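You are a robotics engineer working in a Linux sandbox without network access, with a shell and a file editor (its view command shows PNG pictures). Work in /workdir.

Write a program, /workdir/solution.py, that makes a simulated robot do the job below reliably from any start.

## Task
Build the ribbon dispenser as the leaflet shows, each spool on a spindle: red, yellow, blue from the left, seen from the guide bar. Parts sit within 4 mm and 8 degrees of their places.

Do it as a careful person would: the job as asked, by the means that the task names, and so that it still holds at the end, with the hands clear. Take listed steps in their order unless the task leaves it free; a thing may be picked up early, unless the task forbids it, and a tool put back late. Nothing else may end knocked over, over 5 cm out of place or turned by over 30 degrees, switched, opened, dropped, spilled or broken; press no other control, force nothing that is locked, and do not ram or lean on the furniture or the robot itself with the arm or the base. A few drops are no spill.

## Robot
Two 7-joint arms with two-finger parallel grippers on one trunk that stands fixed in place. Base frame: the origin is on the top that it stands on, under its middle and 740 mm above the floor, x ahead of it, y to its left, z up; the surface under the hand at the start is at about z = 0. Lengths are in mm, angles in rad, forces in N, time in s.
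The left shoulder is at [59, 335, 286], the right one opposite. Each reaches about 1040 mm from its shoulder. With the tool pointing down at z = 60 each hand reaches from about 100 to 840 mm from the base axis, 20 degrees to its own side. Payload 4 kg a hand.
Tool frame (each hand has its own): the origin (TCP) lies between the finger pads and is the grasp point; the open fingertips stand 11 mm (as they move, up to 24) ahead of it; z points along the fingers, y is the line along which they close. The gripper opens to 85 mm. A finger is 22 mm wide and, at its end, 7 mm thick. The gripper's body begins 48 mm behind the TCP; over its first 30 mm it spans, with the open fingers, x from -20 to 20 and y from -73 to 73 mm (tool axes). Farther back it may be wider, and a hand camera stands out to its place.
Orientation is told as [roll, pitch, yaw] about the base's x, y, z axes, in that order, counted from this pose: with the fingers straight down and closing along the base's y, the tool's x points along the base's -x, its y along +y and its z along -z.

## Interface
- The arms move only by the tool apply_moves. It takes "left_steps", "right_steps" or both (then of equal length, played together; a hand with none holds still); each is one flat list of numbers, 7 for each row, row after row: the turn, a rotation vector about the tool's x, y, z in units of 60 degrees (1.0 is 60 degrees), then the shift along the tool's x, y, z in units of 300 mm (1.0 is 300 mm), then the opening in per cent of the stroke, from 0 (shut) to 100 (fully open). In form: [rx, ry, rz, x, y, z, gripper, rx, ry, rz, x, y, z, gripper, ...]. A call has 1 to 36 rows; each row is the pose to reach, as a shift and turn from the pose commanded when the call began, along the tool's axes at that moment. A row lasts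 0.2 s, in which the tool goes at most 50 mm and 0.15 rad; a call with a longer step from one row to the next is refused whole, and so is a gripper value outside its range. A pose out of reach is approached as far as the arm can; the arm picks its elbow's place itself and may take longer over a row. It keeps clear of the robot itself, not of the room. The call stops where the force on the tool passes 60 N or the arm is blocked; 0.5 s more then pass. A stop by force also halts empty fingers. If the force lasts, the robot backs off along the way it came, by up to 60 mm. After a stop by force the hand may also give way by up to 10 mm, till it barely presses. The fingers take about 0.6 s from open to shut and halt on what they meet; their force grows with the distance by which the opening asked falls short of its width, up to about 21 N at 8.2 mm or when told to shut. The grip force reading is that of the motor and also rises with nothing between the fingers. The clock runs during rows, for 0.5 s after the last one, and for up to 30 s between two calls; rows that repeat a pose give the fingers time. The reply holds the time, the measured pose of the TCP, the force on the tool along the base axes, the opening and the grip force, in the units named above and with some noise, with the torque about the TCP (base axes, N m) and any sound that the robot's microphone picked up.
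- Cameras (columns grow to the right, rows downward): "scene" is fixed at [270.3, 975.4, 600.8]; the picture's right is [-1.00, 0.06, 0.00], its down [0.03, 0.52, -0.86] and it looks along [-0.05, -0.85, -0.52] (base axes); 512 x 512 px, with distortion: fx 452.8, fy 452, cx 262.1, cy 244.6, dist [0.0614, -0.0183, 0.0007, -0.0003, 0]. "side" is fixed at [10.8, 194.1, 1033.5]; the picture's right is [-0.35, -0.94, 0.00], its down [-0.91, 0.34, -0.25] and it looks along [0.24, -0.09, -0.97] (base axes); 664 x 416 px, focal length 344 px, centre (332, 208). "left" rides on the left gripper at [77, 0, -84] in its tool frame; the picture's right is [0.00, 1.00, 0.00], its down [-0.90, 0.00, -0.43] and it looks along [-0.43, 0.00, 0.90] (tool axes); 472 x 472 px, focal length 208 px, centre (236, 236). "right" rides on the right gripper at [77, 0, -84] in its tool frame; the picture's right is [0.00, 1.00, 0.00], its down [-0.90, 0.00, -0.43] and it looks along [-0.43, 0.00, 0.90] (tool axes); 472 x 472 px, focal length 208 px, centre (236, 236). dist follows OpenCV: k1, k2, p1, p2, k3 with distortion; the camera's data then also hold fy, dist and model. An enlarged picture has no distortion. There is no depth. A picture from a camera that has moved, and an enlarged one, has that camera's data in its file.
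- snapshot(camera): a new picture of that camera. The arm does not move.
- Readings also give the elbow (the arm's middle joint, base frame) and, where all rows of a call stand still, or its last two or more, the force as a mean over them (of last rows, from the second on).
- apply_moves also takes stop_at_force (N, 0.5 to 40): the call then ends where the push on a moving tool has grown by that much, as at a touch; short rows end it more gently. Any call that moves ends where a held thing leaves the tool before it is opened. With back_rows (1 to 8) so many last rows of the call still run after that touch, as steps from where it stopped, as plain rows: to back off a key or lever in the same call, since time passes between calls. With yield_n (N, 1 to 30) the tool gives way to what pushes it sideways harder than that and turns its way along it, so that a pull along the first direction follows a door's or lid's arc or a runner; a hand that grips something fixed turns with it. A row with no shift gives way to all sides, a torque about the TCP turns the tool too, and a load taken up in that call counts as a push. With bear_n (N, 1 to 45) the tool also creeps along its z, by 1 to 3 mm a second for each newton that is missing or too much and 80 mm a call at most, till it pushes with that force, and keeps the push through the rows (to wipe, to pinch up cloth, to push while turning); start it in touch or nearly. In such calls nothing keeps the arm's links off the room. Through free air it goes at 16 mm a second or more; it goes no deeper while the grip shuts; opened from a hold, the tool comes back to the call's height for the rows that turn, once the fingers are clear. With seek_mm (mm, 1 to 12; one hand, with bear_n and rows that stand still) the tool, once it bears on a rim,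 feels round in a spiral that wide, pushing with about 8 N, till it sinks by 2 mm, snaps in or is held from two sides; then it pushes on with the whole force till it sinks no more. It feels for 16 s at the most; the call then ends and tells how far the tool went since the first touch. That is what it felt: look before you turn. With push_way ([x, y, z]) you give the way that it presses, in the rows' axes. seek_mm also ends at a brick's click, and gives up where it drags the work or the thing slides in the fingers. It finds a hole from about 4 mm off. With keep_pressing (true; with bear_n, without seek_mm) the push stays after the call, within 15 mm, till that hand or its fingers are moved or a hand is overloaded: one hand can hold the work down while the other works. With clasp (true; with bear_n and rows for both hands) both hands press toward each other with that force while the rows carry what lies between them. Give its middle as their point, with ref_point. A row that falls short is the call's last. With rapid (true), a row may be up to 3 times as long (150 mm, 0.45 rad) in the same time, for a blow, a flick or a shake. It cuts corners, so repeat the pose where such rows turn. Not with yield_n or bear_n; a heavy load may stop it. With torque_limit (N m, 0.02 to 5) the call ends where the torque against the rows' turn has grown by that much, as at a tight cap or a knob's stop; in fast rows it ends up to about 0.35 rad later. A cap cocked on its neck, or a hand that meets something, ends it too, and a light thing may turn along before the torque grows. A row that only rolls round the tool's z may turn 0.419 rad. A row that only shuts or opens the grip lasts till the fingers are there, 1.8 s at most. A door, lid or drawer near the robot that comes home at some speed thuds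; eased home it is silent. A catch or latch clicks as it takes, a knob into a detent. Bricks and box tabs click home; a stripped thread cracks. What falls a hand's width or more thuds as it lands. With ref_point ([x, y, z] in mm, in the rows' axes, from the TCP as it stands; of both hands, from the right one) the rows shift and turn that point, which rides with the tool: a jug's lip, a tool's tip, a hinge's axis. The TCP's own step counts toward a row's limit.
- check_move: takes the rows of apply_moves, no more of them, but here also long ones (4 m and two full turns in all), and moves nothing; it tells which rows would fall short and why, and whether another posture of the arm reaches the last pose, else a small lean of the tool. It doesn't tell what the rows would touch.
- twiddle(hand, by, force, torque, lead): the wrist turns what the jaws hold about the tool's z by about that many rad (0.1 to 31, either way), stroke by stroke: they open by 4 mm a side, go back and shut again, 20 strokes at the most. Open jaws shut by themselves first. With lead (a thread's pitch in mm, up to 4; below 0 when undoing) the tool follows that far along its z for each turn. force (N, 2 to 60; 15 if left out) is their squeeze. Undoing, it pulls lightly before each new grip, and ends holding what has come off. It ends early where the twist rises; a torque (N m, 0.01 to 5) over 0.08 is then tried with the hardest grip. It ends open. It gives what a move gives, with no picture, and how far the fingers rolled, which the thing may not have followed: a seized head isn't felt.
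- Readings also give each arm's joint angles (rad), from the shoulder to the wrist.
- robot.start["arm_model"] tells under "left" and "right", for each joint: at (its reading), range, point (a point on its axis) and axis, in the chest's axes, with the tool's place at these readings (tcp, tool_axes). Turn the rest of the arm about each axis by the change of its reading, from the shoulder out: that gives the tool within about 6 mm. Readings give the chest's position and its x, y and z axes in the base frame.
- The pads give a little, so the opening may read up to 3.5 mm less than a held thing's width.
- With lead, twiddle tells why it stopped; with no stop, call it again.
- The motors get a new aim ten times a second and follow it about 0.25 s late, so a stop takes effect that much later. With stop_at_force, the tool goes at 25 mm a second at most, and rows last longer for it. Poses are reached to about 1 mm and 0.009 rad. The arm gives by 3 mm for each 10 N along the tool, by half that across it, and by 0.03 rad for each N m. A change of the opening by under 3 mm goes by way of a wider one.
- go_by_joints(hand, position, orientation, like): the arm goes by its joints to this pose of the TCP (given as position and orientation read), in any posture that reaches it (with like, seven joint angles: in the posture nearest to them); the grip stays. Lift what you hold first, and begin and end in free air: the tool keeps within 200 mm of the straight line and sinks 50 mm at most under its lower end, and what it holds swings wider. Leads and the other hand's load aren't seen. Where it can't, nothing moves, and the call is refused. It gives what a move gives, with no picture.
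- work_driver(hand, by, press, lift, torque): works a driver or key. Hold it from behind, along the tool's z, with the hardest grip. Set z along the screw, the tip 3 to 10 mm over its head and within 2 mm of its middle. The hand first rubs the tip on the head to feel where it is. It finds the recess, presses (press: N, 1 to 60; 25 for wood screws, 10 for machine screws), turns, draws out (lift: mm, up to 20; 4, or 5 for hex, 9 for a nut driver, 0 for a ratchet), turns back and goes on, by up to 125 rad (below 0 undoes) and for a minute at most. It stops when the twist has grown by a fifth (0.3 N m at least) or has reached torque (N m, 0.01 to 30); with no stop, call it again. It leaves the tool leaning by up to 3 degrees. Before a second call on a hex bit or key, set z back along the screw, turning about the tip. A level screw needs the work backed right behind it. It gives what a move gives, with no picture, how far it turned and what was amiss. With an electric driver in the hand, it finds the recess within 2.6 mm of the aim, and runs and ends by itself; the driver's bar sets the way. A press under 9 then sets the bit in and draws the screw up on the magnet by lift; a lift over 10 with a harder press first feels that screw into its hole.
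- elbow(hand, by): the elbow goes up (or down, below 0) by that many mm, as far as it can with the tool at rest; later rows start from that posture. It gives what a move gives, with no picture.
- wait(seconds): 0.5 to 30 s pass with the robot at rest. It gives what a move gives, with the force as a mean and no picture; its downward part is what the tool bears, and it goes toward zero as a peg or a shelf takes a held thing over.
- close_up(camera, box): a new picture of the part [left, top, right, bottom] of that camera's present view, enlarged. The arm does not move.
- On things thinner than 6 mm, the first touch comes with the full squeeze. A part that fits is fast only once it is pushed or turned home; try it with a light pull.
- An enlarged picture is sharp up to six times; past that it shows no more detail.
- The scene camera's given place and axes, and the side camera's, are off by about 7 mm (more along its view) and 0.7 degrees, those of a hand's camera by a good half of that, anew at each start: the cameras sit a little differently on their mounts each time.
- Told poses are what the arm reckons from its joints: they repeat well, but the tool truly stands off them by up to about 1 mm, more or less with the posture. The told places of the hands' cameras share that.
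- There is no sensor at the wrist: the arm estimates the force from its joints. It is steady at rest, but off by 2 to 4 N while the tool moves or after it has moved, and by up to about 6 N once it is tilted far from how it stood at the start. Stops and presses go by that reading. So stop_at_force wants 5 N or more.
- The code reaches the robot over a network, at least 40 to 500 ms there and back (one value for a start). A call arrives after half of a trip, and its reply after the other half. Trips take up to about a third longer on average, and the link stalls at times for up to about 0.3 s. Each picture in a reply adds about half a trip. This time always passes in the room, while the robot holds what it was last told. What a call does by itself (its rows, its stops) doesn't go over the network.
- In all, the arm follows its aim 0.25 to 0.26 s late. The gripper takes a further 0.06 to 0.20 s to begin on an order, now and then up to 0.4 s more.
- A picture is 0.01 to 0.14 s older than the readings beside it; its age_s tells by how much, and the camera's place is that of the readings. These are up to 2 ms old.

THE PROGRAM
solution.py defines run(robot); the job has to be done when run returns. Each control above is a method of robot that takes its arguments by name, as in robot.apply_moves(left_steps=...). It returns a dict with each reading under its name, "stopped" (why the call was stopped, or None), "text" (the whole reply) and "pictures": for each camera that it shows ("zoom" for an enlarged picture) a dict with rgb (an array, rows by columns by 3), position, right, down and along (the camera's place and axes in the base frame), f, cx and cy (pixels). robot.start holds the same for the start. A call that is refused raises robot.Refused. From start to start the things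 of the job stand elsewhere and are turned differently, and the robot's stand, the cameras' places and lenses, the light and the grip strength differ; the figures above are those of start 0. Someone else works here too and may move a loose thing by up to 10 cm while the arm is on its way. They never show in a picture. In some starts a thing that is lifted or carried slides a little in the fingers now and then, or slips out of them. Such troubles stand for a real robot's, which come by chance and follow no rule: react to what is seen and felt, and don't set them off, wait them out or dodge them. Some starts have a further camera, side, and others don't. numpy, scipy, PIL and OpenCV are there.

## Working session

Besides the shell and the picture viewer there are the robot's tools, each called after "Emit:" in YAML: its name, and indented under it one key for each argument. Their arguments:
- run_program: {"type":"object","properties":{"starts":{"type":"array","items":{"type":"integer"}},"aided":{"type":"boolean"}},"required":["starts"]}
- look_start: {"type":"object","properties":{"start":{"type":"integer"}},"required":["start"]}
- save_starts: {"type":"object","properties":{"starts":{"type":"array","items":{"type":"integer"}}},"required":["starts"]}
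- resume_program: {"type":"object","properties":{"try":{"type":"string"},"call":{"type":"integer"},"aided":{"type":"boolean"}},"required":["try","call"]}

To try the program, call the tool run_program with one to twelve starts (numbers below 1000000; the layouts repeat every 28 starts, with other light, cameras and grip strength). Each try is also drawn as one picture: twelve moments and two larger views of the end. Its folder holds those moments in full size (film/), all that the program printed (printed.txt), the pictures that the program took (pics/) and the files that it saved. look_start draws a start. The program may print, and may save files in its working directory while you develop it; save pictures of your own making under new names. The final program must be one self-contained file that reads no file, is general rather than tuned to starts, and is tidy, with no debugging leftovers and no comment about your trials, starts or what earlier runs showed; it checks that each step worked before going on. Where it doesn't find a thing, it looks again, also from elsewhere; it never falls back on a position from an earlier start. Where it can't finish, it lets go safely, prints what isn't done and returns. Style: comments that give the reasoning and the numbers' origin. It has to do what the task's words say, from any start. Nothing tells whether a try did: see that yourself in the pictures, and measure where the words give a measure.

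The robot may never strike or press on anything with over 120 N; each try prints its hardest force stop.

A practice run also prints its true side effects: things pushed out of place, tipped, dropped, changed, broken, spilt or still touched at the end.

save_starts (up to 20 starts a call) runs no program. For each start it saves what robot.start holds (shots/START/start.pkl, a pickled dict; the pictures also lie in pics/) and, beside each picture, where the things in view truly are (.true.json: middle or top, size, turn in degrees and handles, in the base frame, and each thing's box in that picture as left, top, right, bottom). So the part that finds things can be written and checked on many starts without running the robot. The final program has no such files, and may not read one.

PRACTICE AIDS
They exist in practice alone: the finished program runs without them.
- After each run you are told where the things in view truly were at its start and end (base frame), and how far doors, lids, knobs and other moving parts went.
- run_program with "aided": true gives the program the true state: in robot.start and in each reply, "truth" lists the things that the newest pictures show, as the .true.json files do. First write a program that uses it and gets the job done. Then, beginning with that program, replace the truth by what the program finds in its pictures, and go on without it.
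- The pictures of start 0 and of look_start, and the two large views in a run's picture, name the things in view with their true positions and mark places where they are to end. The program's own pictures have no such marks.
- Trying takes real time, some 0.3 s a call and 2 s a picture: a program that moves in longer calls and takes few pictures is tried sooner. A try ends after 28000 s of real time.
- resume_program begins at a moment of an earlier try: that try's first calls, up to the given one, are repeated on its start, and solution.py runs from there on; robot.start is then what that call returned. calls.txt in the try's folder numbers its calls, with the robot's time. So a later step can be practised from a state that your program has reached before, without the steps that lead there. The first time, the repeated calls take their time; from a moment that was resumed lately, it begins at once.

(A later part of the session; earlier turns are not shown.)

```bash
cd /workdir && cat src/60_work.py
```

```text
# ----------------------------------------------------------------------------------------------
# Getting about, and knowing where things are.
# ----------------------------------------------------------------------------------------------

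WRIST_TURNS = (-2.1, 0.0, 2.1)      # three views all round, clear of the last joint's ends
LOOKOUTS = [np.array([x, y, 0.0]) for x in (150, 480) for y in (-480, -160, 160, 480)]
ON_TABLE = (4, 4, 0.3, 0.002, 0.002, 0.06)      # doubts about a thing that stands on the table
ANYHOW = (5, 5, 3, 0.1, 0.1, 0.15)
GOOD_SUPPORT = 0.65     # a right fit has 0.8 or more, a wrong one seldom over 0.55

# What is on the table at the start: name, shape, how many, and the height of its origin.
STOCK = [*((f"{colour} spool", shape, 1, SPOOL_SEAT_Z) for colour, shape in SPOOLS.items()),
         ("spool rest", SPOOL_REST, 1, 0), ("spindle rest", SPINDLE_REST, 1, 0),
         ("bar", BAR, 1, 10), ("cheek", CHEEK, 4, 0)]
REST_SEATS = {SPOOL_REST: [shift(0, y, SPOOL_SEAT_Z) for y in SPOOL_SEATS],
              SPINDLE_REST: [shift(0, y, SPINDLE_SEAT_Z) for y in SPINDLE_SEATS]}


def convinces(shape, fit, least_count):
    """A spindle mirrors the table, which fades its outline, so less support has to do for it."""
    return fit.count >= least_count and fit.support > (0.5 if shape is SPINDLE else GOOD_SUPPORT)


def carries(carrier, part):
    """Whether the part is a spindle in this spool, or lies on this base or rest."""
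    x, y, z = apply(inverse(carrier.pose), part.middle)
    if carrier.shape in SPOOLS.values():
        return part.shape is SPINDLE and abs(x) < 25 and np.hypot(y, z) < 4
    half = carrier.shape.corners.max(0)
    return carrier.shape.core in CARRIERS and part.shape in STANCES and abs(x) < half[0] and abs(y) < half[1]


class Workplace:
    def __init__(self, robot):
        self.hands = left, right = Hand(robot, "left"), Hand(robot, "right")
        left.other, right.other = right, left
        self.scene, self.views, self.base = Scene(), [], None
        self.first_views = []       # from the survey: they tell where the table is bare
        self.missing = []           # things that have to be looked for, with their last poses
        _JOB[0] = self  #dev

    def named(self, name):
        return [thing for thing in self.scene.things if thing.name == name]

    def others(self, *things):
        return [other for other in self.scene.things if other not in things]

    def holder(self):
        return next((hand for hand in self.hands if hand.load is not None), None)

    def put_in(self, thing):
        self.scene.things += thing.family()

    def take_out(self, thing):
        self.scene.things = self.others(*thing.family())
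        for other in self.scene.things + [hand.load for hand in self.hands if hand.load is not None]:
            other.riders = [rider for rider in other.riders if rider is not thing]

    def sort_riders(self):
        """A spindle rides with its spool rather than with what the spool lies on."""
        free = list(self.scene.things)
        for carrier in sorted(self.scene.things, key=lambda thing: thing.shape.radius):
            carrier.riders = [part for part in free if carries(carrier, part)]
            free = [part for part in free if part not in carrier.riders]

    def lose(self, thing):
        """Strike the thing off the scene. Returns the Trouble to raise."""
        self.take_out(thing)
        self.missing.append(thing)
        return Trouble(f"the {thing.name} is not where it should be")

    # ---- moving ----

    def step(self, hand, goal, what, **options):
        if why := hand.move(goal, **options):
            raise Trouble(f"{what}: {why}")

    def swing(self, hand, posture):
        why = hand.swing(posture)
        note("leg", hand.side, posture, np.abs(hand.posture - posture).max(), why)
        if why:
            raise Trouble(f"the {hand.side} arm on its way: {why}")

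    def withdraw(self, hand):
        while hand.way_out:
            self.step(hand, hand.way_out[-1], "drawing back", step=20)
            hand.way_out.pop()

    def travel(self, hand, posture):
        for leg in self.scene.route(hand, posture):
            self.swing(hand, leg)

    def go(self, hand, posture):
        """Only one hand works at a time; the other waits high beside its column."""
        other = hand.other
        if not other.parked():
            self.travel(other, np.r_[other.park[:6], other.posture[6].clip(-2.1, 2.1)])
        self.travel(hand, posture)

    def choose_parks(self):
        """Each hand waits 650 mm up, over the other's wrist, and to its own side if no wall is there."""
        for hand in self.hands:
            outward = np.sign(hand.arm.shoulder[1]) * hand.arm.signs[0]
            for degrees in (45, 25, 0, 70, -20, -40):
                hand.park = np.array([outward * degrees * DEG, -0.1, 0, 0.82, 0, 1.95, 0])
                sweep = np.array([np.r_[hand.park[:6], wrist] for wrist in np.linspace(-2.1, 2.1, 7)])
                if self.scene.room(hand, sweep, outline(STROKE), 20, np.zeros(7)) > 0:
                    break
            note("park", hand.side, degrees)

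    # ---- looking ----

    def look_round(self, hand, close=None):
        """Take whole views with the wrist turned all round. Returns enlarged ones of `close`."""
        if hand.load is None and hand.opening < STROKE:
            hand.grip(STROKE)
        enlarged, posture = [], hand.posture
        for wrist in WRIST_TURNS[::-1 if posture[6] > 0 else 1]:
            if abs(wrist - hand.posture[6]) > 0.2:
                self.swing(hand, np.r_[posture[:6], wrist])
            self.views.append(hand.look())
            if close is not None:
                enlarged.append(hand.look(close.bounds(15)))
        return enlarged

    def viewpoint(self, hand, point, height):
        """The posture nearest over the point in which the hand can look round, or None."""
        offsets = np.mgrid[-400:401:40, -400:401:40].reshape(2, -1).T
        for offset in sorted(offsets, key=np.linalg.norm):
            away = point[:2] + offset - hand.arm.shoulder[:2]
            if NEAREST < np.linalg.norm(away) < FARTHEST:
                posture = hand.hanging_posture(np.linalg.norm(away), height, np.arctan2(away[1], away[0]))
                sweep = np.array([np.r_[posture[:6], wrist] for wrist in np.linspace(-2.1, 2.1, 9)])
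                if hand.arm.within(posture) and self.scene.room(
                        hand, sweep, outline(STROKE, hand.load), 25, hand.other.park) > 10:
                    return np.r_[posture[:6], np.copysign(2.1, hand.posture[6])]
        return None

    def look_down_on(self, point, height=260, close=None, hands=None):
        """Look round over the point with the hand that gets nearest; a load is never parked."""
        options = []
        for hand in hands or ([self.holder()] if self.holder() else self.hands):
            posture = self.viewpoint(hand, point, max(height, self.scene.clutter + 65))
            if posture is not None:
                miss = np.linalg.norm((hand.arm.tools(posture[None])[0, :3, 3] - point)[:2])
                options.append((miss + 40 * hand.parked(), hand, posture))
        for _, hand, posture in sorted(options, key=lambda option: option[0]):
            try:
                self.go(hand, posture)
                return self.look_round(hand, close)
            except Trouble:     # other places will do as well
                if hand.dropped():
                    raise
        return []

    def lookouts(self, near):
        """Yields at once, and then after each further look from a place ever farther from `near`."""
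        for point in [None, *sorted(LOOKOUTS, key=lambda point: np.linalg.norm(point - near))]:
            if point is not None:
                self.look_down_on(point)
            if self.views:
                yield

    def add(self, name, shape, height=0, least_support=0.72):
        """Find one more thing of this shape that stands as it does at the start."""
        for _ in self.lookouts(MIDDLE):
            for fit in find(shape, [shift(z=height)], self.views, self.scene.things):
                if fit.support > least_support:
                    note("find", name, np.r_[fit.pose[:3, 3], heading(fit.pose) / DEG], sorted([f[:3] for f in FINDS], key=lambda f: -f[0] - f[1])[:3]); FINDS.clear()  #dev
                    self.scene.things.append(Thing(name, shape, fit.pose))
                    return self.scene.things[-1]
            note("nofind", name, sorted([f[:3] for f in FINDS], key=lambda f: -f[0] - f[1])[:3]); FINDS.clear()  #dev
        raise Hopeless(f"the {name} is nowhere to be seen")

    def survey(self):
        # Nothing is known yet, so the hands first only rise over the leaflet's height and turn.
        for hand in self.hands:
            self.step(hand, shift(z=max(0.0, 330 - hand.aim[2, 3])) @ hand.aim, "rising")
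            self.look_round(hand)
        self.scene.fence_in(self.views, self.hands)
        self.choose_parks()
        # Till the cameras are calibrated their pictures disagree by some mm, so less support will do.
        leaflet = self.add("leaflet", LEAFLET, 0, 0.45)
        self.scene.clutter = CLUTTER_HEIGHT
        self.scene.fence_in(self.views, self.hands)
        self.base = self.add("base", BASE, 0, 0.55)
        for hand in self.hands:
            enlarged = self.look_down_on(self.base.middle, 220, self.base, [hand])
            whole = [view for view in self.views if view.hand is hand]
            hand.calibrate(whole, self.base, 14)
            hand.calibrate(whole + enlarged, self.base, 2)      # these need a close first guess
        for view in self.views:
            view.camera = view.tool @ view.hand.mount
        self.take_out(leaflet)
        fits = find(LEAFLET, [np.eye(4)], self.views, self.scene.things, [leaflet.pose])
        leaflet.pose = max(fits, key=lambda fit: fit.support).pose if fits else leaflet.pose
        note("leaflet", np.r_[leaflet.pose[:3, 3], heading(leaflet.pose) / DEG], sorted([f[:3] for f in FINDS], key=lambda f: -f[1])[:3]); FINDS.clear()  #dev
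        self.put_in(leaflet)
        for name, shape, count, height in STOCK:
            for _ in range(count):
                self.add(name, shape, height)
        # The spindles are too small to find from afar; each is seen from close before it is taken.
        for seat in REST_SEATS[SPINDLE_REST]:
            self.put_in(Thing("spindle", SPINDLE, self.named("spindle rest")[0].pose @ seat))
        self.scene.fence_in(self.views, self.hands)
        self.first_views = list(self.views)

    def bare(self, points):
        """Whether the survey saw the table at all these points: gift boxes stand about too."""
        seen = np.zeros(len(points), bool)
        for view in self.first_views:
            pixels, shown = view.open_at(points)
            columns, rows = pixels[shown].round().astype(int).T
            seen[shown] |= hue_names(view)[rows, columns] == "table"
        return seen.all()

    # ---- finding again what has fallen or was moved ----

    def rest_seats(self, thing):
        """The free seats on the rest that is made for this thing."""
        rest = SPINDLE_REST if thing.shape is SPINDLE else SPOOL_REST if thing.shape in ROUND else None
        return [other.pose @ seat for other in self.scene.things if other.shape is rest
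                for seat in REST_SEATS[rest] if all(
                    np.linalg.norm((other.pose @ seat)[:3, 3] - part.middle) > 20 for part in other.riders)]

    def hiding_places(self, thing):
        """Poses, off the bare table, in which the thing may well be found."""
        bores = [spool.pose for spool in self.scene.things if spool.shape in SPOOLS.values() and not spool.riders]
        return self.rest_seats(thing) + bores * (thing.shape is SPINDLE) + [thing.pose]

    def fit_anyhow(self, shape, point, enlarged):
        """The best fit of a part that leans or lies on something near the point, in the last views."""
        whole, things = self.views[-len(WRIST_TURNS):], self.scene.things
        fits = [fit_edges(shape, pose, whole, ANYHOW, things) for pose in leaning_poses(shape, point, whole, things)]
        fits = [fit_edges(shape, fit.pose, enlarged, ANYHOW, things, np.diag([2, 2, 4, 0, 0, 0])[:3])
                for fit in sorted(fits, key=lambda fit: -fit.support)[:8]]
        note("anyhow", np.array([fit.support for fit in fits]), fits[0].count)
        return max(fits, key=lambda fit: merit(fit) if self.has_room(shape, fit.pose) else 0)

    def in_the_way(self, shape, pose):
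        """The things that a part at this pose would be inside of. A spindle may be in its spool."""
        points = apply(pose, shape.filling)
        depths = {thing: thing.distance(points, 1) for thing in self.scene.things
                  if not (thing.shape in ROUND and carries(thing, Thing("part", shape, pose)))}
        return [thing for thing, depth in depths.items() if depth.min() < -3 or np.mean(depth < 0) > 0.25]

    def has_room(self, shape, pose):
        """Whether a part could be there. A larger part may have knocked a spindle away unnoticed."""
        return apply(pose, shape.corners)[:, 2].min() > -2.5 and all(
            thing.shape is SPINDLE and shape is not SPINDLE for thing in self.in_the_way(shape, pose))

    def verify(self, thing, pose):
        """Look at the pose from close, from three sides. If the thing is there, it is put there."""
        shape = thing.shape
        enlarged = self.look_down_on(apply(pose, shape.middle), 220, Thing(thing.name, shape, pose))
        fit = fit_edges(shape, pose, enlarged, ON_TABLE, self.scene.things,
                        slide_twists(6, min(0.2, 6 / shape.radius)))
        note("verify", thing.name, round(fit.support, 2), fit.count, fit.pose[:3, 3], twist_between(pose, fit.pose) * (1, 1, 1, 1e3, 1e3, 1e3))
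        if shape in STANCES and enlarged and fit.support < 0.85:
            free = self.fit_anyhow(shape, apply(pose, shape.middle), enlarged)
            note("verify free", round(free.support, 2), free.count, free.pose[:3, 3], free.pose[2, :3])
            fit = free if merit(free) > max(merit(fit) + 0.04, 0.6) else fit
        if not convinces(shape, fit, 60) or (shape in STANCES and not self.has_room(shape, fit.pose)):
            return False
        if shape not in STANCES and fit.pose[:3, 0] @ thing.pose[:3, 0] < 0:
            return self.verify(thing, fit.pose @ turn(z=np.pi))     # the same, but for what it carries
        for other in self.in_the_way(shape, fit.pose) if shape in STANCES else []:
            self.lose(other)
        thing.move_to(fit.pose)
        return True

    def locate(self, thing):
        """Look for the thing, first near its last place. Returns whether it was found."""
        tried, stances = [], STANCES.get(thing.shape, [np.eye(4)])
        for _ in self.lookouts(thing.middle):
            fits = find(thing.shape, stances, self.views, self.scene.things,
                        self.hiding_places(thing), self.scene.fence)
            note("locate", thing.name, [(f[:3], f[3][:3, 3].round().tolist()) for f in sorted(FINDS, key=lambda f: -f[0] - f[1])[:4]]); FINDS.clear()  #dev
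            for _, pose in distinct(thing.shape, [(fit, fit.pose) for fit in fits], 8, 4) + [(None, thing.pose)]:
                if not any(looks_alike(thing.shape, pose, before, 8) for before in tried):
                    tried.append(pose)
                    if self.verify(thing, pose):
                        return True
        return False

    def review(self, near):
        """What stood near this point and no longer shows there is missing too."""
        for thing in sorted(self.scene.things, key=lambda thing: -thing.shape.radius):
            if thing in self.scene.things and thing.shape not in (LEAFLET, SPINDLE) and (
                    np.linalg.norm((thing.middle - near)[:2]) < 250):
                fit = fit_edges(thing.shape, thing.pose, self.views, ON_TABLE, self.others(thing),
                                slide_twists(3, 3 / thing.shape.radius))
                note("review", thing.name, round(fit.support, 2), fit.count)
                if fit.count > 50 and fit.support < 0.55:
                    self.lose(thing)

    def look_again(self, near):
        self.views = []
        self.look_down_on(near)
        self.review(near)
        while self.missing:
            thing = max(self.missing, key=lambda thing: thing.shape.radius)
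            if not self.locate(thing) and thing.shape not in REST_SEATS:
                raise Hopeless(f"the {thing.name} is nowhere to be seen")
            self.missing.remove(thing)
            self.put_in(thing)

    # ---- measuring from close ----

    def measure(self, hand, thing, doubt=ON_TABLE, reach=5.0, view=None):
        """Fit the thing to a close picture. Returns whether it is there."""
        view = view or hand.look(thing.bounds(reach))
        fit = fit_closely(thing.shape, thing.pose, [view], doubt, self.others(thing),
                          slide_twists(reach, min(0.15, reach / thing.shape.radius)))
        note("measure", thing.name, round(fit.support, 2), fit.count, twist_between(thing.pose, fit.pose) * (1, 1, 1, 1e3, 1e3, 1e3))
        if not convinces(thing.shape, fit, 25):
            return False
        thing.move_to(fit.pose)
        return True

    def sight(self, hand, thing, doubt=ON_TABLE):
        """Measure the thing, which must be about where the plan took it to be."""
        before = thing.pose
        if not self.measure(hand, thing, doubt):
            raise self.lose(thing)
        if apart(before, thing.pose)[0] > 6:
            raise Trouble(f"the {thing.name} has moved")

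    def measure_load(self, hand, known):
        """Fit the load to a picture. It may have slid or turned between the pads, but not across them.

        It counts as unmoved unless the picture speaks against that: a half hidden load would fit
        many poses. Returns whether it was recognised.
        """
        held = hand.held()[0]
        x, y, z = hand.pose[:3, :3].T
        pivot = apply(hand.pose, (0, 0, tip_ahead(hand.width) - 10))
        lever = held.pose[:3, 3] - pivot
        along_x, along_y, along_z = (np.r_[axis, 0, 0, 0] for axis in (x, y, z))
        about_x, about_y, about_z = (np.r_[np.cross(axis, lever), axis] for axis in (x, y, z))
        doubt = np.array([3 * along_x, 0.7 * along_y, 3 * along_z, 0.01 * about_x, 0.08 * about_y, 0.01 * about_z])

        def best_of(poses, reach):
            views, things = [hand.look(held.bounds(reach), at_load=True)], self.scene.things
            search = [5 * along_x, 5 * along_z, 0.14 * about_y, along_y]
            unmoved = fit_edges(held.shape, held.pose, views, doubt * (0.05 if known else 0.3), things)
            fits = [fit_edges(held.shape, pose, views, doubt, things, search) for pose in poses]
            moved = fit_closely(held.shape, max(fits, key=merit).pose, views, doubt, things, None)
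            note("load free", held.name, round(unmoved.support, 2), round(moved.support, 2), moved.count, twist_between(hand.load.pose, inverse(hand.pose) @ moved.pose) * (1, 1, 1, 1e3, 1e3, 1e3))
            return unmoved if merit(unmoved) > merit(moved) - 0.07 else moved

        fit = best_of([held.pose], 5)
        if fit.support < 0.78:      # it has slid far: downward, and swinging about the pads
            swung = [shift(*pivot) @ turn(*angle * y) @ shift(*-pivot) @ held.pose for angle in (0, 0.25, -0.25, 0.5, -0.5)]
            fit = best_of([shift(z=-sunk) @ pose for pose in swung for sunk in (0, 8, 16, 24)], 25)
        note("load", held.name, round(fit.support, 2), fit.count, twist_between(hand.load.pose, inverse(hand.pose) @ fit.pose) * (1, 1, 1, 1e3, 1e3, 1e3))
        if merit(fit) < 0.62:
            return False
        hand.load.move_to(inverse(hand.pose) @ fit.pose)
        return True

    def stick_out(self, hand, spool):
        """How far along the spool's axis its spindle is off the middle, as seen from one end."""
        pose = shift(z=-BORE_PLAY) @ spool.pose
        x, y, z = pose[:3, :3].T
        doubt = np.array([np.r_[2 * x, 0, 0, 0], np.r_[0.3 * y, 0, 0, 0], np.r_[0.3 * z, 0, 0, 0],
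                          *(np.r_[0, 0, 0, 0.005 * axis] for axis in (x, y, z))])
        end = np.sign((inverse(pose) @ hand.pose @ hand.mount)[0, 3])
        view = hand.look(Thing("spindle", SPINDLE, pose @ shift(14 * end)).bounds(10), at_load=True)
        others = [thing for thing in self.scene.things if thing.shape is not SPINDLE] + [spool]
        # Which of its edges are hidden in the bore depends on the answer, so it takes many starts.
        fits = [fit_edges(SPINDLE, pose @ shift(start * end), [view], doubt, others, doubt[:1])
                for start in range(-3, 22, 3)]
        fit = max(fits, key=merit)
        note("stick", round(fit.support, 2), fit.count, (inverse(spool.pose) @ fit.pose)[0, 3], [round(float(f.support), 2) for f in fits])
        if fit.support < 0.72 or fit.count < 25:
            return -9 * end     # sunk in at this end, it may stick out at the hidden one
        return (inverse(spool.pose) @ fit.pose)[0, 3]
```

```bash
cd /workdir && sed -n 1,300p src/70_job.py
```

```text
# ----------------------------------------------------------------------------------------------
# Taking, carrying and letting go.
# ----------------------------------------------------------------------------------------------

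BASE_DOUBT = (3, 3, 1, 0.004, 0.004, 0.03)
SEAT_DOUBT = (1.5, 1.5, 1.5, 0.03, 0.03, 0.03)
TOUCH, BUMP = 8.0, 12.0     # force stops (N), clear of the 2 to 4 N that the reading is off in motion
MOST_SETBACKS = 3           # after so many a load is set down, to be taken anew
CENTRED = 1.6               # a spindle this far off its spool's middle still fits between the cheeks


def spindle_offset(spool):
    return (inverse(spool.pose) @ spool.riders[0].pose)[0, 3]


def is_centred(spool):
    return bool(spool.riders) and abs(spindle_offset(spool)) < CENTRED


class Handler(Workplace):
    def descend(self, hand, path, target, look, **options):
        """Come in along the path to its last corner before target(), with a look at each corner."""
        for corner in path[::-1]:
            goal = shift(*corner) @ target()
            self.step(hand, goal, "coming down", step=20, rest=2, stop_at_force=BUMP, **options)
            hand.way_out.append(goal)
            look()

    def leave(self, hand, path):
        hand.way_out = [shift(*corner) @ hand.aim for corner in path[::-1]]
        self.withdraw(hand)

    def check_spindle(self, hand, spool, seen):
        """Measure the spindle in the spool; `seen` is the spool with its pose in the base frame."""
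        was_centred = is_centred(spool)
        spool.riders[0].pose = spool.pose @ shift(self.stick_out(hand, seen))
        if was_centred and not is_centred(spool):
            raise Trouble(f"the spindle has shifted in the {spool.name}")

    def come_to(self, plan):
        """Stop with the fingers just short of the part. Returns the tool's pose for the grasp."""
        _, hand, part, grasp, way = plan
        tool = inverse(part.pose) @ way.at
        self.go(hand, way.empty_posture)
        self.descend(hand, way.empty, lambda: part.pose @ tool, lambda: self.sight(hand, part),
                     opening=grasp.opening)
        return part.pose @ tool

    def take(self, plan):
        _, hand, part, grasp, way = plan
        note("take", part.name, hand.side, plan.cost, slant_of(way.at) / DEG, grasp.cost)
        hand.failures[grasp] += 0.5         # unless this gets to its end
        at = self.come_to(plan)
        if grasp.plain and part.riders:
            self.check_spindle(hand, part, part)
        self.step(hand, at, f"reaching round the {part.name}", stop_at_force=BUMP)
        hand.grip(0)
        note("width", hand.width, twist_between(at, hand.pose))
        if abs(hand.width - grasp.width) > 4:       # the pads give by up to 3.5 mm
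            hand.grip(grasp.opening)
            raise self.lose(part)
        hand.failures[grasp] -= 0.5
        if abs(part.pose[2, 0]) > 0.5:      # no spindle stays in a bore that is steeper than 30 degrees
            for spindle in part.riders:
                self.lose(spindle)
        self.take_out(part)
        part.pose = at @ inverse(grasp.tool)        # the same place, in the frame that the grasp means
        part.move_to(inverse(hand.pose) @ part.pose)
        hand.load, hand.grasp, hand.setbacks = part, grasp, 0
        self.leave(hand, way.loaded)

    def shove(self, plan):
        """Push a part that no hold can get at. Where it comes to rest has to be seen."""
        _, hand, part, _, way = plan
        push, *retreat = way.loaded
        note("shove", part.name, hand.side, part.middle, push, slant_of(way.at) / DEG, way.at[:3, 3])
        self.go(hand, way.empty_posture)
        self.descend(hand, [np.zeros(3), *way.empty], lambda: way.at, lambda: None, opening=0)
        why = hand.move(shift(*push) @ way.at, step=5, stop_at_force=BUMP)
        note("shoved", why, hand.force)
        part.move_to(shift(*hand.pose[:3, 3] - way.at[:3, 3]) @ part.pose)
        self.lose(part)
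        self.leave(hand, [corner - push for corner in retreat])

    def centre_spindle(self, plan):
        """Pinch the spindle's ends: it slides in its bore sooner than the spool on what it lies on."""
        _, hand, spool, grasp, _ = plan
        note("centre", spool.name, hand.side, spindle_offset(spool), plan.cost)
        spindle, at = spool.riders[0], self.come_to(plan)
        above = hand.aim
        self.step(hand, at, f"reaching round the {spool.name}", stop_at_force=BUMP)
        hand.grip(grasp.width - 8)
        felt = hand.width > grasp.width - 5
        note("pinch", hand.width)
        hand.grip(grasp.opening)
        self.step(hand, above, "drawing back")
        self.sight(hand, spool)
        spindle.pose = spool.pose @ shift((inverse(spool.pose) @ at)[0, 3])
        if not felt:
            raise self.lose(spindle)
        self.withdraw(hand)

    def sight_both(self, hand, anchor):
        """Load and anchor from one place: the camera's errors then cancel between them."""
        before, again = hand.load.pose, len(hand.way_out) > 1
        hidden = again and hand.load.shape is SPINDLE       # its tip, by then, is behind the spool
        if not (hidden or self.measure_load(hand, known=again)):
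            hand.setbacks += MOST_SETBACKS
            raise Trouble(f"the {hand.load.name} does not sit in the fingers as it should")
        moved, turned = apart(before, hand.load.pose)
        if moved > 3 or turned > 3 * DEG:
            raise Trouble(f"the {hand.load.name} has slid in the fingers")
        if anchor is not None:
            self.sight(hand, anchor, BASE_DOUBT)

    def bring(self, hand, anchor, way):
        """Carry the load to just before the way's end. Returns that end in the anchor's frame."""
        seat = inverse(anchor.pose) @ way.at @ hand.load.pose
        self.go(hand, way.loaded_posture)
        self.descend(hand, way.loaded, lambda: anchor.pose @ seat @ inverse(hand.load.pose),
                     lambda: self.sight_both(hand, anchor))
        return seat

    def let_go(self, hand, way):
        part = hand.give_up_load()
        self.put_in(part)
        hand.grip(hand.grasp.release)
        self.leave(hand, way.empty)

    def spots(self, part, stance):
        """Poses of the part in this stance on the bare table, 25 mm from other things."""
        x, y, _ = np.abs(apply(stance, part.shape.corners)).max(0) + 25
        ground = np.mgrid[-x:x:9j, -y:y:9j, 0:1].reshape(3, -1).T
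        places = np.mgrid[-140:211:70, -420:421:70].reshape(2, -1).T
        for place, yaw in itertools.product(sorted(places, key=np.linalg.norm), np.arange(8) * np.pi / 4):
            pose = on_table(*MIDDLE[:2] + place, yaw)
            points = apply(pose, ground)
            if all(thing.distance(points + 5 * UP).min() > 0 for thing in self.others(part)) and self.bare(points):
                yield pose @ stance

    def set_down(self, hand, way, seen):
        """Leave the load at the way's end. It may hang lower than is known, so touch has the last word."""
        note("set down", hand.load.name, seen, (way.at @ hand.load.pose)[:3, 3], slant_of(way.at) / DEG)
        spot, part = way.at @ hand.load.pose, hand.load
        self.go(hand, way.loaded_posture)
        hand.way_out = [hand.aim]
        if seen:
            self.sight_both(hand, None)
        goal = spot @ inverse(part.pose)
        self.step(hand, shift(*way.loaded[-1]) @ goal, "lining up")
        for corner in [*way.loaded[-2::-1], -(0.7 if seen else 40) * UP]:
            if hand.move(shift(*corner) @ goal, step=10, stop_at_force=TOUCH):
                break
        if hand.dropped():
            raise Trouble(f"the {part.name} has left the fingers")
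        self.let_go(hand, way)
        if not (seen and self.measure(hand, part)):
            raise self.lose(part)

    def dump(self, hand):
        """Let a load that hangs nobody knows how sink onto open ground from the upright hand."""
        part, grasp = hand.load, hand.grasp
        part.move_to(inverse(grasp.tool))
        body = np.vstack([apply(part.pose, part.shape.corners), hand_shape(round(grasp.release)).corners])
        for spot in self.spots(part, shift(z=body[:, 2].max()) @ TOOL_DOWN @ part.pose):
            if way := way_to(self.scene, hand, part, spot, grasp, PUT):
                return self.set_down(hand, way, seen=False)
        raise Hopeless(f"there is no place to set the {part.name} down")

    def miss(self, hand, anchor, seat):
        """By how much the load is off its seat, along the anchor's axes."""
        return (inverse(anchor.pose) @ hand.pose @ hand.load.pose)[:3, 3] - seat[:3, 3]

    def lower(self, hand, seat):
        """Lower the load into its seat in the base, from where it is still free of the rim.

        The clearances are a few tenths of a mm, so where it lands on the rim the hand feels round.
        """
        goal = self.base.pose @ seat @ inverse(hand.load.pose)
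        self.step(hand, shift(z=hand.aim[2, 3] - goal[2, 3]) @ goal, "lining up", rest=1)
        why = hand.move(shift(z=-0.7) @ goal, step=5, stop_at_force=TOUCH)
        note("lower", why, self.miss(hand, self.base, seat), hand.force)
        if not hand.dropped() and self.miss(hand, self.base, seat)[2] > 2.5:
            self.measure_load(hand, known=True)     # it may be down already, having slid on the way
        if not hand.dropped() and self.miss(hand, self.base, seat)[2] > 2.5:
            why = hand.follow([hand.aim] * 2, bear_n=10, seek_mm=3, push_way=(-hand.aim[2, :3]).tolist())
            hand.aim = hand.pose
            hand.way_out.append(shift(z=hand.way_out[-1][2, 3] - hand.aim[2, 3]) @ hand.aim)
            note("seek", why, self.miss(hand, self.base, seat), hand.force)
        if hand.dropped() or self.miss(hand, self.base, seat)[2] > 2.5:
            raise Trouble(f"the {hand.load.name} does not go into its place")

    def thread(self, hand, spool, seat, way):
        """Put the spindle so far into the spool that its weight is in the bore, and let go.

        The spool slides on its rails at a touch, most of all where the spindle lifts it. So the
        spindle goes in a little low, in short stages, with a look at the spool after each.
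        """
        start, low = spool.pose, 0.2
        out = start[:3, 0] * np.sign(start[:3, 0] @ way.loaded[0])
        home = start @ frame(seat[:3, :3]) @ inverse(hand.load.pose)

        def pushed():
            return (start[:3, 3] - spool.pose[:3, 3]) @ out

        def to_go():
            return (hand.held()[0].pose[:3, 3] - spool.pose[:3, 3]) @ out

        self.step(hand, shift(*40 * out - low * UP) @ home, "lining up", rest=1)
        while to_go() > 14:
            before = pushed()
            goal = shift(*(max(to_go() - 9.5, 12) - before) * out - low * UP) @ home
            self.step(hand, goal, "threading", step=3, stop_at_force=TOUCH, rest=2)
            if not self.measure(hand, spool, BASE_DOUBT, 10):
                raise self.lose(spool)
            note("thread", to_go(), pushed(), self.miss(hand, spool, np.eye(4)), hand.force)
            if pushed() > 8:
                raise Trouble(f"the spindle does not go into the {spool.name}")
            low += 0.3 * (pushed() - before > 3)
        spool.riders = [hand.give_up_load()]
        self.put_in(spool.riders[0])
        hand.grip(hand.grasp.release)
        self.step(hand, shift(*(END_HOLD + 3) * out) @ hand.aim, "drawing back", step=10)
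        self.push_home(hand, spool, frame(seat[:3, :3]) @ hand.grasp.tool)

    def push_home(self, hand, spool, tool):
        """Push the loose spindle to the middle with shut fingers; `tool` would hold it there."""
        side = np.sign(tool[0, 3])
        hand.grip(0)
        for _ in range(3):
            goal = spool.pose @ shift((END_HOLD + 0.7) * side) @ tool     # 0.7 mm: it tends to go too far
            self.step(hand, goal, "pushing the spindle home", step=3, stop_at_force=TOUCH, rest=2)
            if not self.measure(hand, spool, BASE_DOUBT, 6):
                raise self.lose(spool)
            self.check_spindle(hand, spool, spool)
            if spindle_offset(spool) * side < 1:
                break
        self.withdraw(hand)


# ----------------------------------------------------------------------------------------------
# The job, in the leaflet's order: four cheeks, the red, yellow and blue spool, the guide bar.
# What to do next follows from where the things are, so after a mishap it simply goes on.
# ----------------------------------------------------------------------------------------------

CHEEK_SEATS = [shift(x, 0, SLOT_FLOOR) for x in SLOT_X]
SEATS = {**{SPOOLS[colour]: shift(x, AXLE_Y, AXLE_Z - BORE_PLAY) for colour, x in BAY_X.items()},
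         BAR: shift(0, BAR_Y, BAR_Z)}
# The bar is let go 6 mm deep in the notches, tipped forward: so the hind finger clears the spool.
BAR_RELEASE = shift(0, BAR_Y, 50) @ turn(x=10 * DEG) @ shift(z=9.9)
MOST_OFF, MOST_TILT = 3.0, 6 * DEG      # the task's 4 mm and 8 degrees, less the error of measuring
DETOUR, UNREACHABLE = 10.0, 100.0       # costs of a part that has to be set down on the way, or can't go
MOST_ACTIONS = 70                       # 23 do the job if nothing goes wrong

Goal = collections.namedtuple("Goal", "anchor seats how")


def sits_at(part, pose):
    """Whether the part is within the tolerances of this pose, or of one that is the same to it."""
    off = np.linalg.norm(part.middle - apply(pose, part.shape.middle))
    if part.shape in ROUND:
        tilt = np.arcsin(min(1.0, np.linalg.norm(np.cross(part.pose[:3, 0], pose[:3, 0]))))
    else:
        tilt = min(apart(part.pose, same)[1] for same in same_poses(part.shape, pose))
    return off < MOST_OFF and tilt < MOST_TILT


class Builder(Handler):
    def __init__(self, robot):
        super().__init__(robot)
        self.free_slots = list(CHEEK_SEATS)
        self.troubles = 0           # in a row
        self.upper_parts = []       # the spools and the bar, in the order in which they go in

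    def unplaced(self):
        return [part for part in self.upper_parts
                if part not in self.scene.things or not sits_at(part, self.base.pose @ SEATS[part.shape])]

    def take_stock(self):
        """A cheek in its slot counts as a part of the base from then on."""
        for cheek, seat in itertools.product(self.named("cheek"), self.free_slots):
            if sits_at(cheek, self.base.pose @ seat):
                self.take_out(cheek)
                self.base.shape = self.base.shape.joined([(CHEEK, seat)])
                self.free_slots = [free for free in self.free_slots if free is not seat]
        self.sort_riders()

    def goal(self, shape):
        if shape is CHEEK:
            return Goal(self.base, self.free_slots, PUT)
        if shape is SPINDLE:
            return Goal(self.unplaced()[0], [np.eye(4)], THREAD)
        return Goal(self.base, [BAR_RELEASE if shape is BAR else SEATS[shape]], PUT)

    def hiding_places(self, thing):
        seats = self.free_slots if thing.shape is CHEEK else [SEATS[thing.shape]] if thing.shape in SEATS else []
        return super().hiding_places(thing) + [self.base.pose @ seat for seat in seats]

    def needs_spindle(self, part):
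```

```bash
cd /workdir && sed -n 300,549p src/70_job.py
```

```text
    def needs_spindle(self, part):
        return part.shape in SPOOLS.values() and not is_centred(part)

    def due(self):
        """The shape of the part that goes in next."""
        if self.free_slots:
            return CHEEK
        part = self.unplaced()[0]
        return SPINDLE if part.shape in SPOOLS.values() and not part.riders else part.shape

    def ready(self, part):
        return part.shape is self.due() and not self.needs_spindle(part)

    def loose_parts(self):
        unplaced = self.unplaced()
        fixed = [thing for part in self.upper_parts for thing in (part.riders if part in unplaced else part.family())]
        return [thing for thing in self.others(*fixed) if thing.shape in STANCES]

    # ---- planning ----

    def direct_plans(self, parts, goal):
        """(cost, plan, seat) for the parts, shared out over the seats at the least cost in all."""
        targets = [goal.anchor.pose @ seat for seat in goal.seats]
        plans = [best_plans(self.scene, self.hands, part, targets, goal.how) for part in parts]
        costs = np.array([[DETOUR if plan is None else plan.cost for plan in row] for row in plans])
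        pairs = sorted(zip(*linear_sum_assignment(costs)), key=lambda pair: costs[pair])
        return [(costs[row, column], plans[row][column], goal.seats[column]) for row, column in pairs]

    def spindle_plan(self, spool, pose):
        """A plan to bring a spindle into the spool at this pose, or to centre the one in it; or None."""
        if not spool.riders:
            return next(holds(self.scene, self.hands, Thing("spindle", SPINDLE, pose), pose, THREAD), None)
        offset = spindle_offset(spool)
        pose = pose @ shift(offset - np.clip(offset, -15, 15))      # the jaws span no more: it takes two goes
        ways = [(hand, best_way(self.scene, hand, spool, pose, CENTRING, TAKE)) for hand in self.hands]
        plans = [Plan(way.cost, hand, spool, CENTRING, way) for hand, way in ways if way]
        return min(plans, key=lambda plan: plan.cost, default=None)

    def onward(self, part, level):
        """Hands and grasps that can bring the part on from this stance: to a better one, or to its place."""
        if level:
            return [(hand, grasp) for grasp in GRASPS[part.shape] if grasp.level < level for hand in self.hands]
        anchor, seats, how = self.goal(part.shape)
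        return [(plan.hand, plan.grasp) for seat in seats for plan in itertools.islice(
            holds(self.scene, self.hands, part, anchor.pose @ seat, how), 12)]

    def way_to_spot(self, hand, part, grasp, anywhere=False):
        """The way to leave the part where it can be taken up for its next step, or None."""
        onward = None if anywhere or grasp.level is None else self.onward(part, grasp.level)
        if grasp.level is None or onward == []:
            return None
        spots = itertools.islice(self.spots(part, STANCES[part.shape][grasp.level]), 150)
        for spot in itertools.chain([] if grasp.level else self.rest_seats(part), spots):
            way = best_way(self.scene, hand, part, spot, grasp, PUT)
            if way is not None and (anywhere or (
                    any(best_way(self.scene, taker, part, spot, hold, TAKE) for taker, hold in onward)
                    and (grasp.level or not self.needs_spindle(part) or self.spindle_plan(part, spot)))):
                return way
        return None

    def choose_front(self):
        """Both long sides of the base are alike, so the front is the one that suits the hands best."""
        def cost_of(parts):
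            goal = self.goal(parts[0].shape)
            return sum(cost if plan or any(holds(self.scene, self.hands, parts[0], self.base.pose @ seat, PUT))
                       else UNREACHABLE for cost, plan, seat in self.direct_plans(parts, goal))

        def cost(pose):
            things, self.base.pose = self.scene.things, pose
            total = cost_of(self.named("cheek"))
            self.scene.things = self.others(*self.named("cheek"))
            self.base.shape = BASE.joined([(CHEEK, seat) for seat in CHEEK_SEATS])
            total += sum(cost_of([part]) for part in self.upper_parts)
            self.scene.things, self.base.shape = things, BASE
            note("front", total)
            return total

        self.base.pose = min([self.base.pose @ turn(z=flip) for flip in FLIPS], key=cost)

    # ---- the actions ----

    def fetch(self):
        """Take the part that is due, so that it can go straight to its place if that is possible.

        Before it comes what has fallen onto the base, or a spool that is awkward to get a spindle into.
        """
        loose = self.loose_parts()
        parts = [part for part in loose if carries(self.base, part)
                 or self.base.distance(apply(part.pose, part.shape.filling), 3).min() < 3]
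        if not (parts or self.free_slots) and self.needs_spindle(spool := self.unplaced()[0]):
            plan = self.spindle_plan(spool, spool.pose)
            if plan is not None and spool.riders:
                return self.centre_spindle(plan)
            parts = [spool] * (plan is None)
        parts = parts or [part for part in loose if part.shape is self.due()]
        if ready := [part for part in parts if self.ready(part)]:
            _, plan, seat = self.direct_plans(ready, self.goal(ready[0].shape))[0]
            if plan is not None:
                self.free_slots.sort(key=lambda free: free is not seat)
                return self.take(plan)
        for anywhere, part in itertools.product((False, True), parts):
            for plan in itertools.islice(holds(self.scene, self.hands, part, part.pose, TAKE), 4):
                if self.way_to_spot(plan.hand, part, plan.grasp, anywhere):
                    return self.take(plan)
        for part in parts:
            if plan := shove_plan(self.scene, self.hands, part, self.troubles):
                return self.shove(plan)
        if self.troubles < 3:       # it may not quite lie as it seemed to
            raise self.lose(parts[0])
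        raise Hopeless(f"no hand can bring the {parts[0].name} to its place")

    def put_aside(self, hand, anywhere=False):
        """Set the load down, to be taken anew."""
        hand.setbacks += 1
        if hand.setbacks <= 2 * MOST_SETBACKS and self.measure_load(hand, known=False):
            for anywhere in sorted({anywhere, True}):
                if way := self.way_to_spot(hand, hand.load, hand.grasp.as_held(hand.load), anywhere):
                    return self.set_down(hand, way, seen=True)
        return self.dump(hand)

    def deliver(self, hand):
        """Bring the load to its place; if that can't be done as it is held, set it down."""
        part, grasp = hand.load, hand.grasp.as_held(hand.load)
        anchor, seats, how = self.goal(part.shape)
        ways = (best_way(self.scene, hand, part, anchor.pose @ seat, grasp, how) for seat in seats)
        hopeful = grasp.plain and self.ready(part) and hand.setbacks < MOST_SETBACKS
        way = next(filter(None, ways), None) if hopeful else None
        if way is None:
            hand.failures[hand.grasp] += hand.setbacks / MOST_SETBACKS
            return self.put_aside(hand)
        hand.setbacks += 1      # unless this gets to its end
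        seat = self.bring(hand, anchor, way)
        if how == THREAD:
            return self.thread(hand, anchor, seat, way)
        if part.riders:
            # The spindle has 0.9 mm of play between the cheeks' ribs, the spool 2 mm between the cheeks.
            self.check_spindle(hand, part, hand.held()[0])
            seat = seat @ shift(-np.clip(spindle_offset(part), -1.2, 1.2))
        self.lower(hand, seat)
        self.let_go(hand, way)
        self.confirm(hand, part, seat if part.shape is CHEEK else SEATS[part.shape])

    def confirm(self, hand, part, seat):
        """Look whether the part that was let go shows in its seat."""
        hand.move(hand.aim, rest=1)
        part.move_to(min(same_poses(part.shape, self.base.pose @ seat), key=lambda pose: apart(pose, part.pose)[1]))
        self.base.riders.append(part)
        view = hand.look(np.vstack([part.bounds(8), self.base.bounds()]))
        self.measure(hand, self.base, BASE_DOUBT, view=view)
        fit = fit_edges(part.shape, part.pose, [view], (0.5, 0.5, 0.2, 0.01, 0.01, 0.01), self.others(part))
        note("seated", part.name, round(fit.support, 2), fit.count, twist_between(part.pose, fit.pose) * (1, 1, 1, 1e3, 1e3, 1e3))
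        if fit.support < 0.75:
            raise self.lose(part)
        hand.failures.clear()
        hand.other.failures.clear()

    def inspect(self):
        """Measure every part from three sides, with the hand clear of the dispenser."""
        views = self.look_down_on(self.base.middle, 220, self.base)
        fit = fit_edges(self.base.shape, self.base.pose, views, BASE_DOUBT, self.others(self.base), slide_twists(5, 0.04))
        note("inspect base", round(fit.support, 2), fit.count)
        if fit.support < GOOD_SUPPORT:
            raise self.lose(self.base)
        self.base.move_to(fit.pose)
        cheeks = [Thing("cheek", CHEEK, self.base.pose @ seat) for seat in CHEEK_SEATS]
        parts = [Thing("base", BASE, self.base.pose), *cheeks, *self.upper_parts]
        for part in parts[1:]:
            pose = part.pose
            others = [other for other in parts if other is not part]
            # Its seat is the likeliest; but it may stand higher, or with an end up on a cheek (14 mm).
            seated = fit_edges(part.shape, pose, views, SEAT_DOUBT, others)
            raised = [fit_edges(part.shape, shift(z=height) @ pose @ turn(y=rise / 84), views, SEAT_DOUBT, others,
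                                np.diag([2, 2, 3, 0, 0, 0])[:3]) for height, rise in ((5, 0), (7, 7), (7, -7))]
            fit = max([seated, *raised], key=lambda fit: fit.support + 0.03 * (fit is seated))
            part.move_to(fit.pose)
            note("inspect", part.name, round(fit.support, 2), fit.count, twist_between(pose, fit.pose) * (1, 1, 1, 1e3, 1e3, 1e3))
            if part in cheeks and not (fit.support > GOOD_SUPPORT and sits_at(part, pose)):
                raise Hopeless("a cheek does not sit right in its slot")
            if fit.support < GOOD_SUPPORT:
                raise self.lose(part)

    def recover(self):
        for hand in self.hands:
            if hand.dropped():
                self.missing.append(hand.give_up_load())
                hand.grip(hand.grasp.release)
            self.withdraw(hand)

    def act(self):
        """Do what comes next. Returns whether the dispenser is finished."""
        self.recover()
        if self.missing:
            self.look_again(self.missing[0].middle)
        elif self.troubles > 1:     # something may stand where it is not known to
            self.look_again(min(self.hands, key=Hand.parked).pose[:3, 3])
        self.take_stock()
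        if self.holder():
            self.deliver(self.holder())
        elif self.free_slots or self.unplaced():
            self.fetch()
        else:
            self.inspect()
            return not self.unplaced()
        return False

    def build(self):
        self.survey()
        self.upper_parts = [self.named(name)[0] for name in [*(f"{colour} spool" for colour in BAY_X), "bar"]]
        self.choose_front()
        for _ in range(MOST_ACTIONS):
            try:
                if self.act():
                    return
                self.troubles = 0
            except Trouble as trouble:
                self.troubles += 1
                note("TROUBLE", trouble)
                print(f"Trouble: {trouble}.")
        raise Hopeless("too much went wrong")

    def wind_up(self):
        """Get the hands out from between the things, and leave a load on something firm."""
        with contextlib.suppress(Trouble, Hopeless):
            self.recover()
            if hand := self.holder():
                self.put_aside(hand, anywhere=True)
        if hand := self.holder():
            above = hand.aim
            hand.move(shift(z=-above[2, 3]) @ above, stop_at_force=TOUCH)
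            hand.give_up_load()
            hand.grip(hand.grasp.release)
            hand.move(above)

    def not_done(self):
        if not self.upper_parts:
            return "nothing is built"
        names = [f"{len(self.free_slots)} of the cheeks"] * bool(self.free_slots)
        names += [f"the {part.name}" for part in self.unplaced()]
        return "not in place: " + (", ".join(names) or "nothing that was seen")


def run(robot):
    builder = Builder(robot)
    try:
        builder.build()
        print("The dispenser is built.")
    except (Trouble, Hopeless) as trouble:
        note("END", trouble)
        builder.wind_up()
        print(f"Not finished, as {trouble}; {builder.not_done()}.")
```

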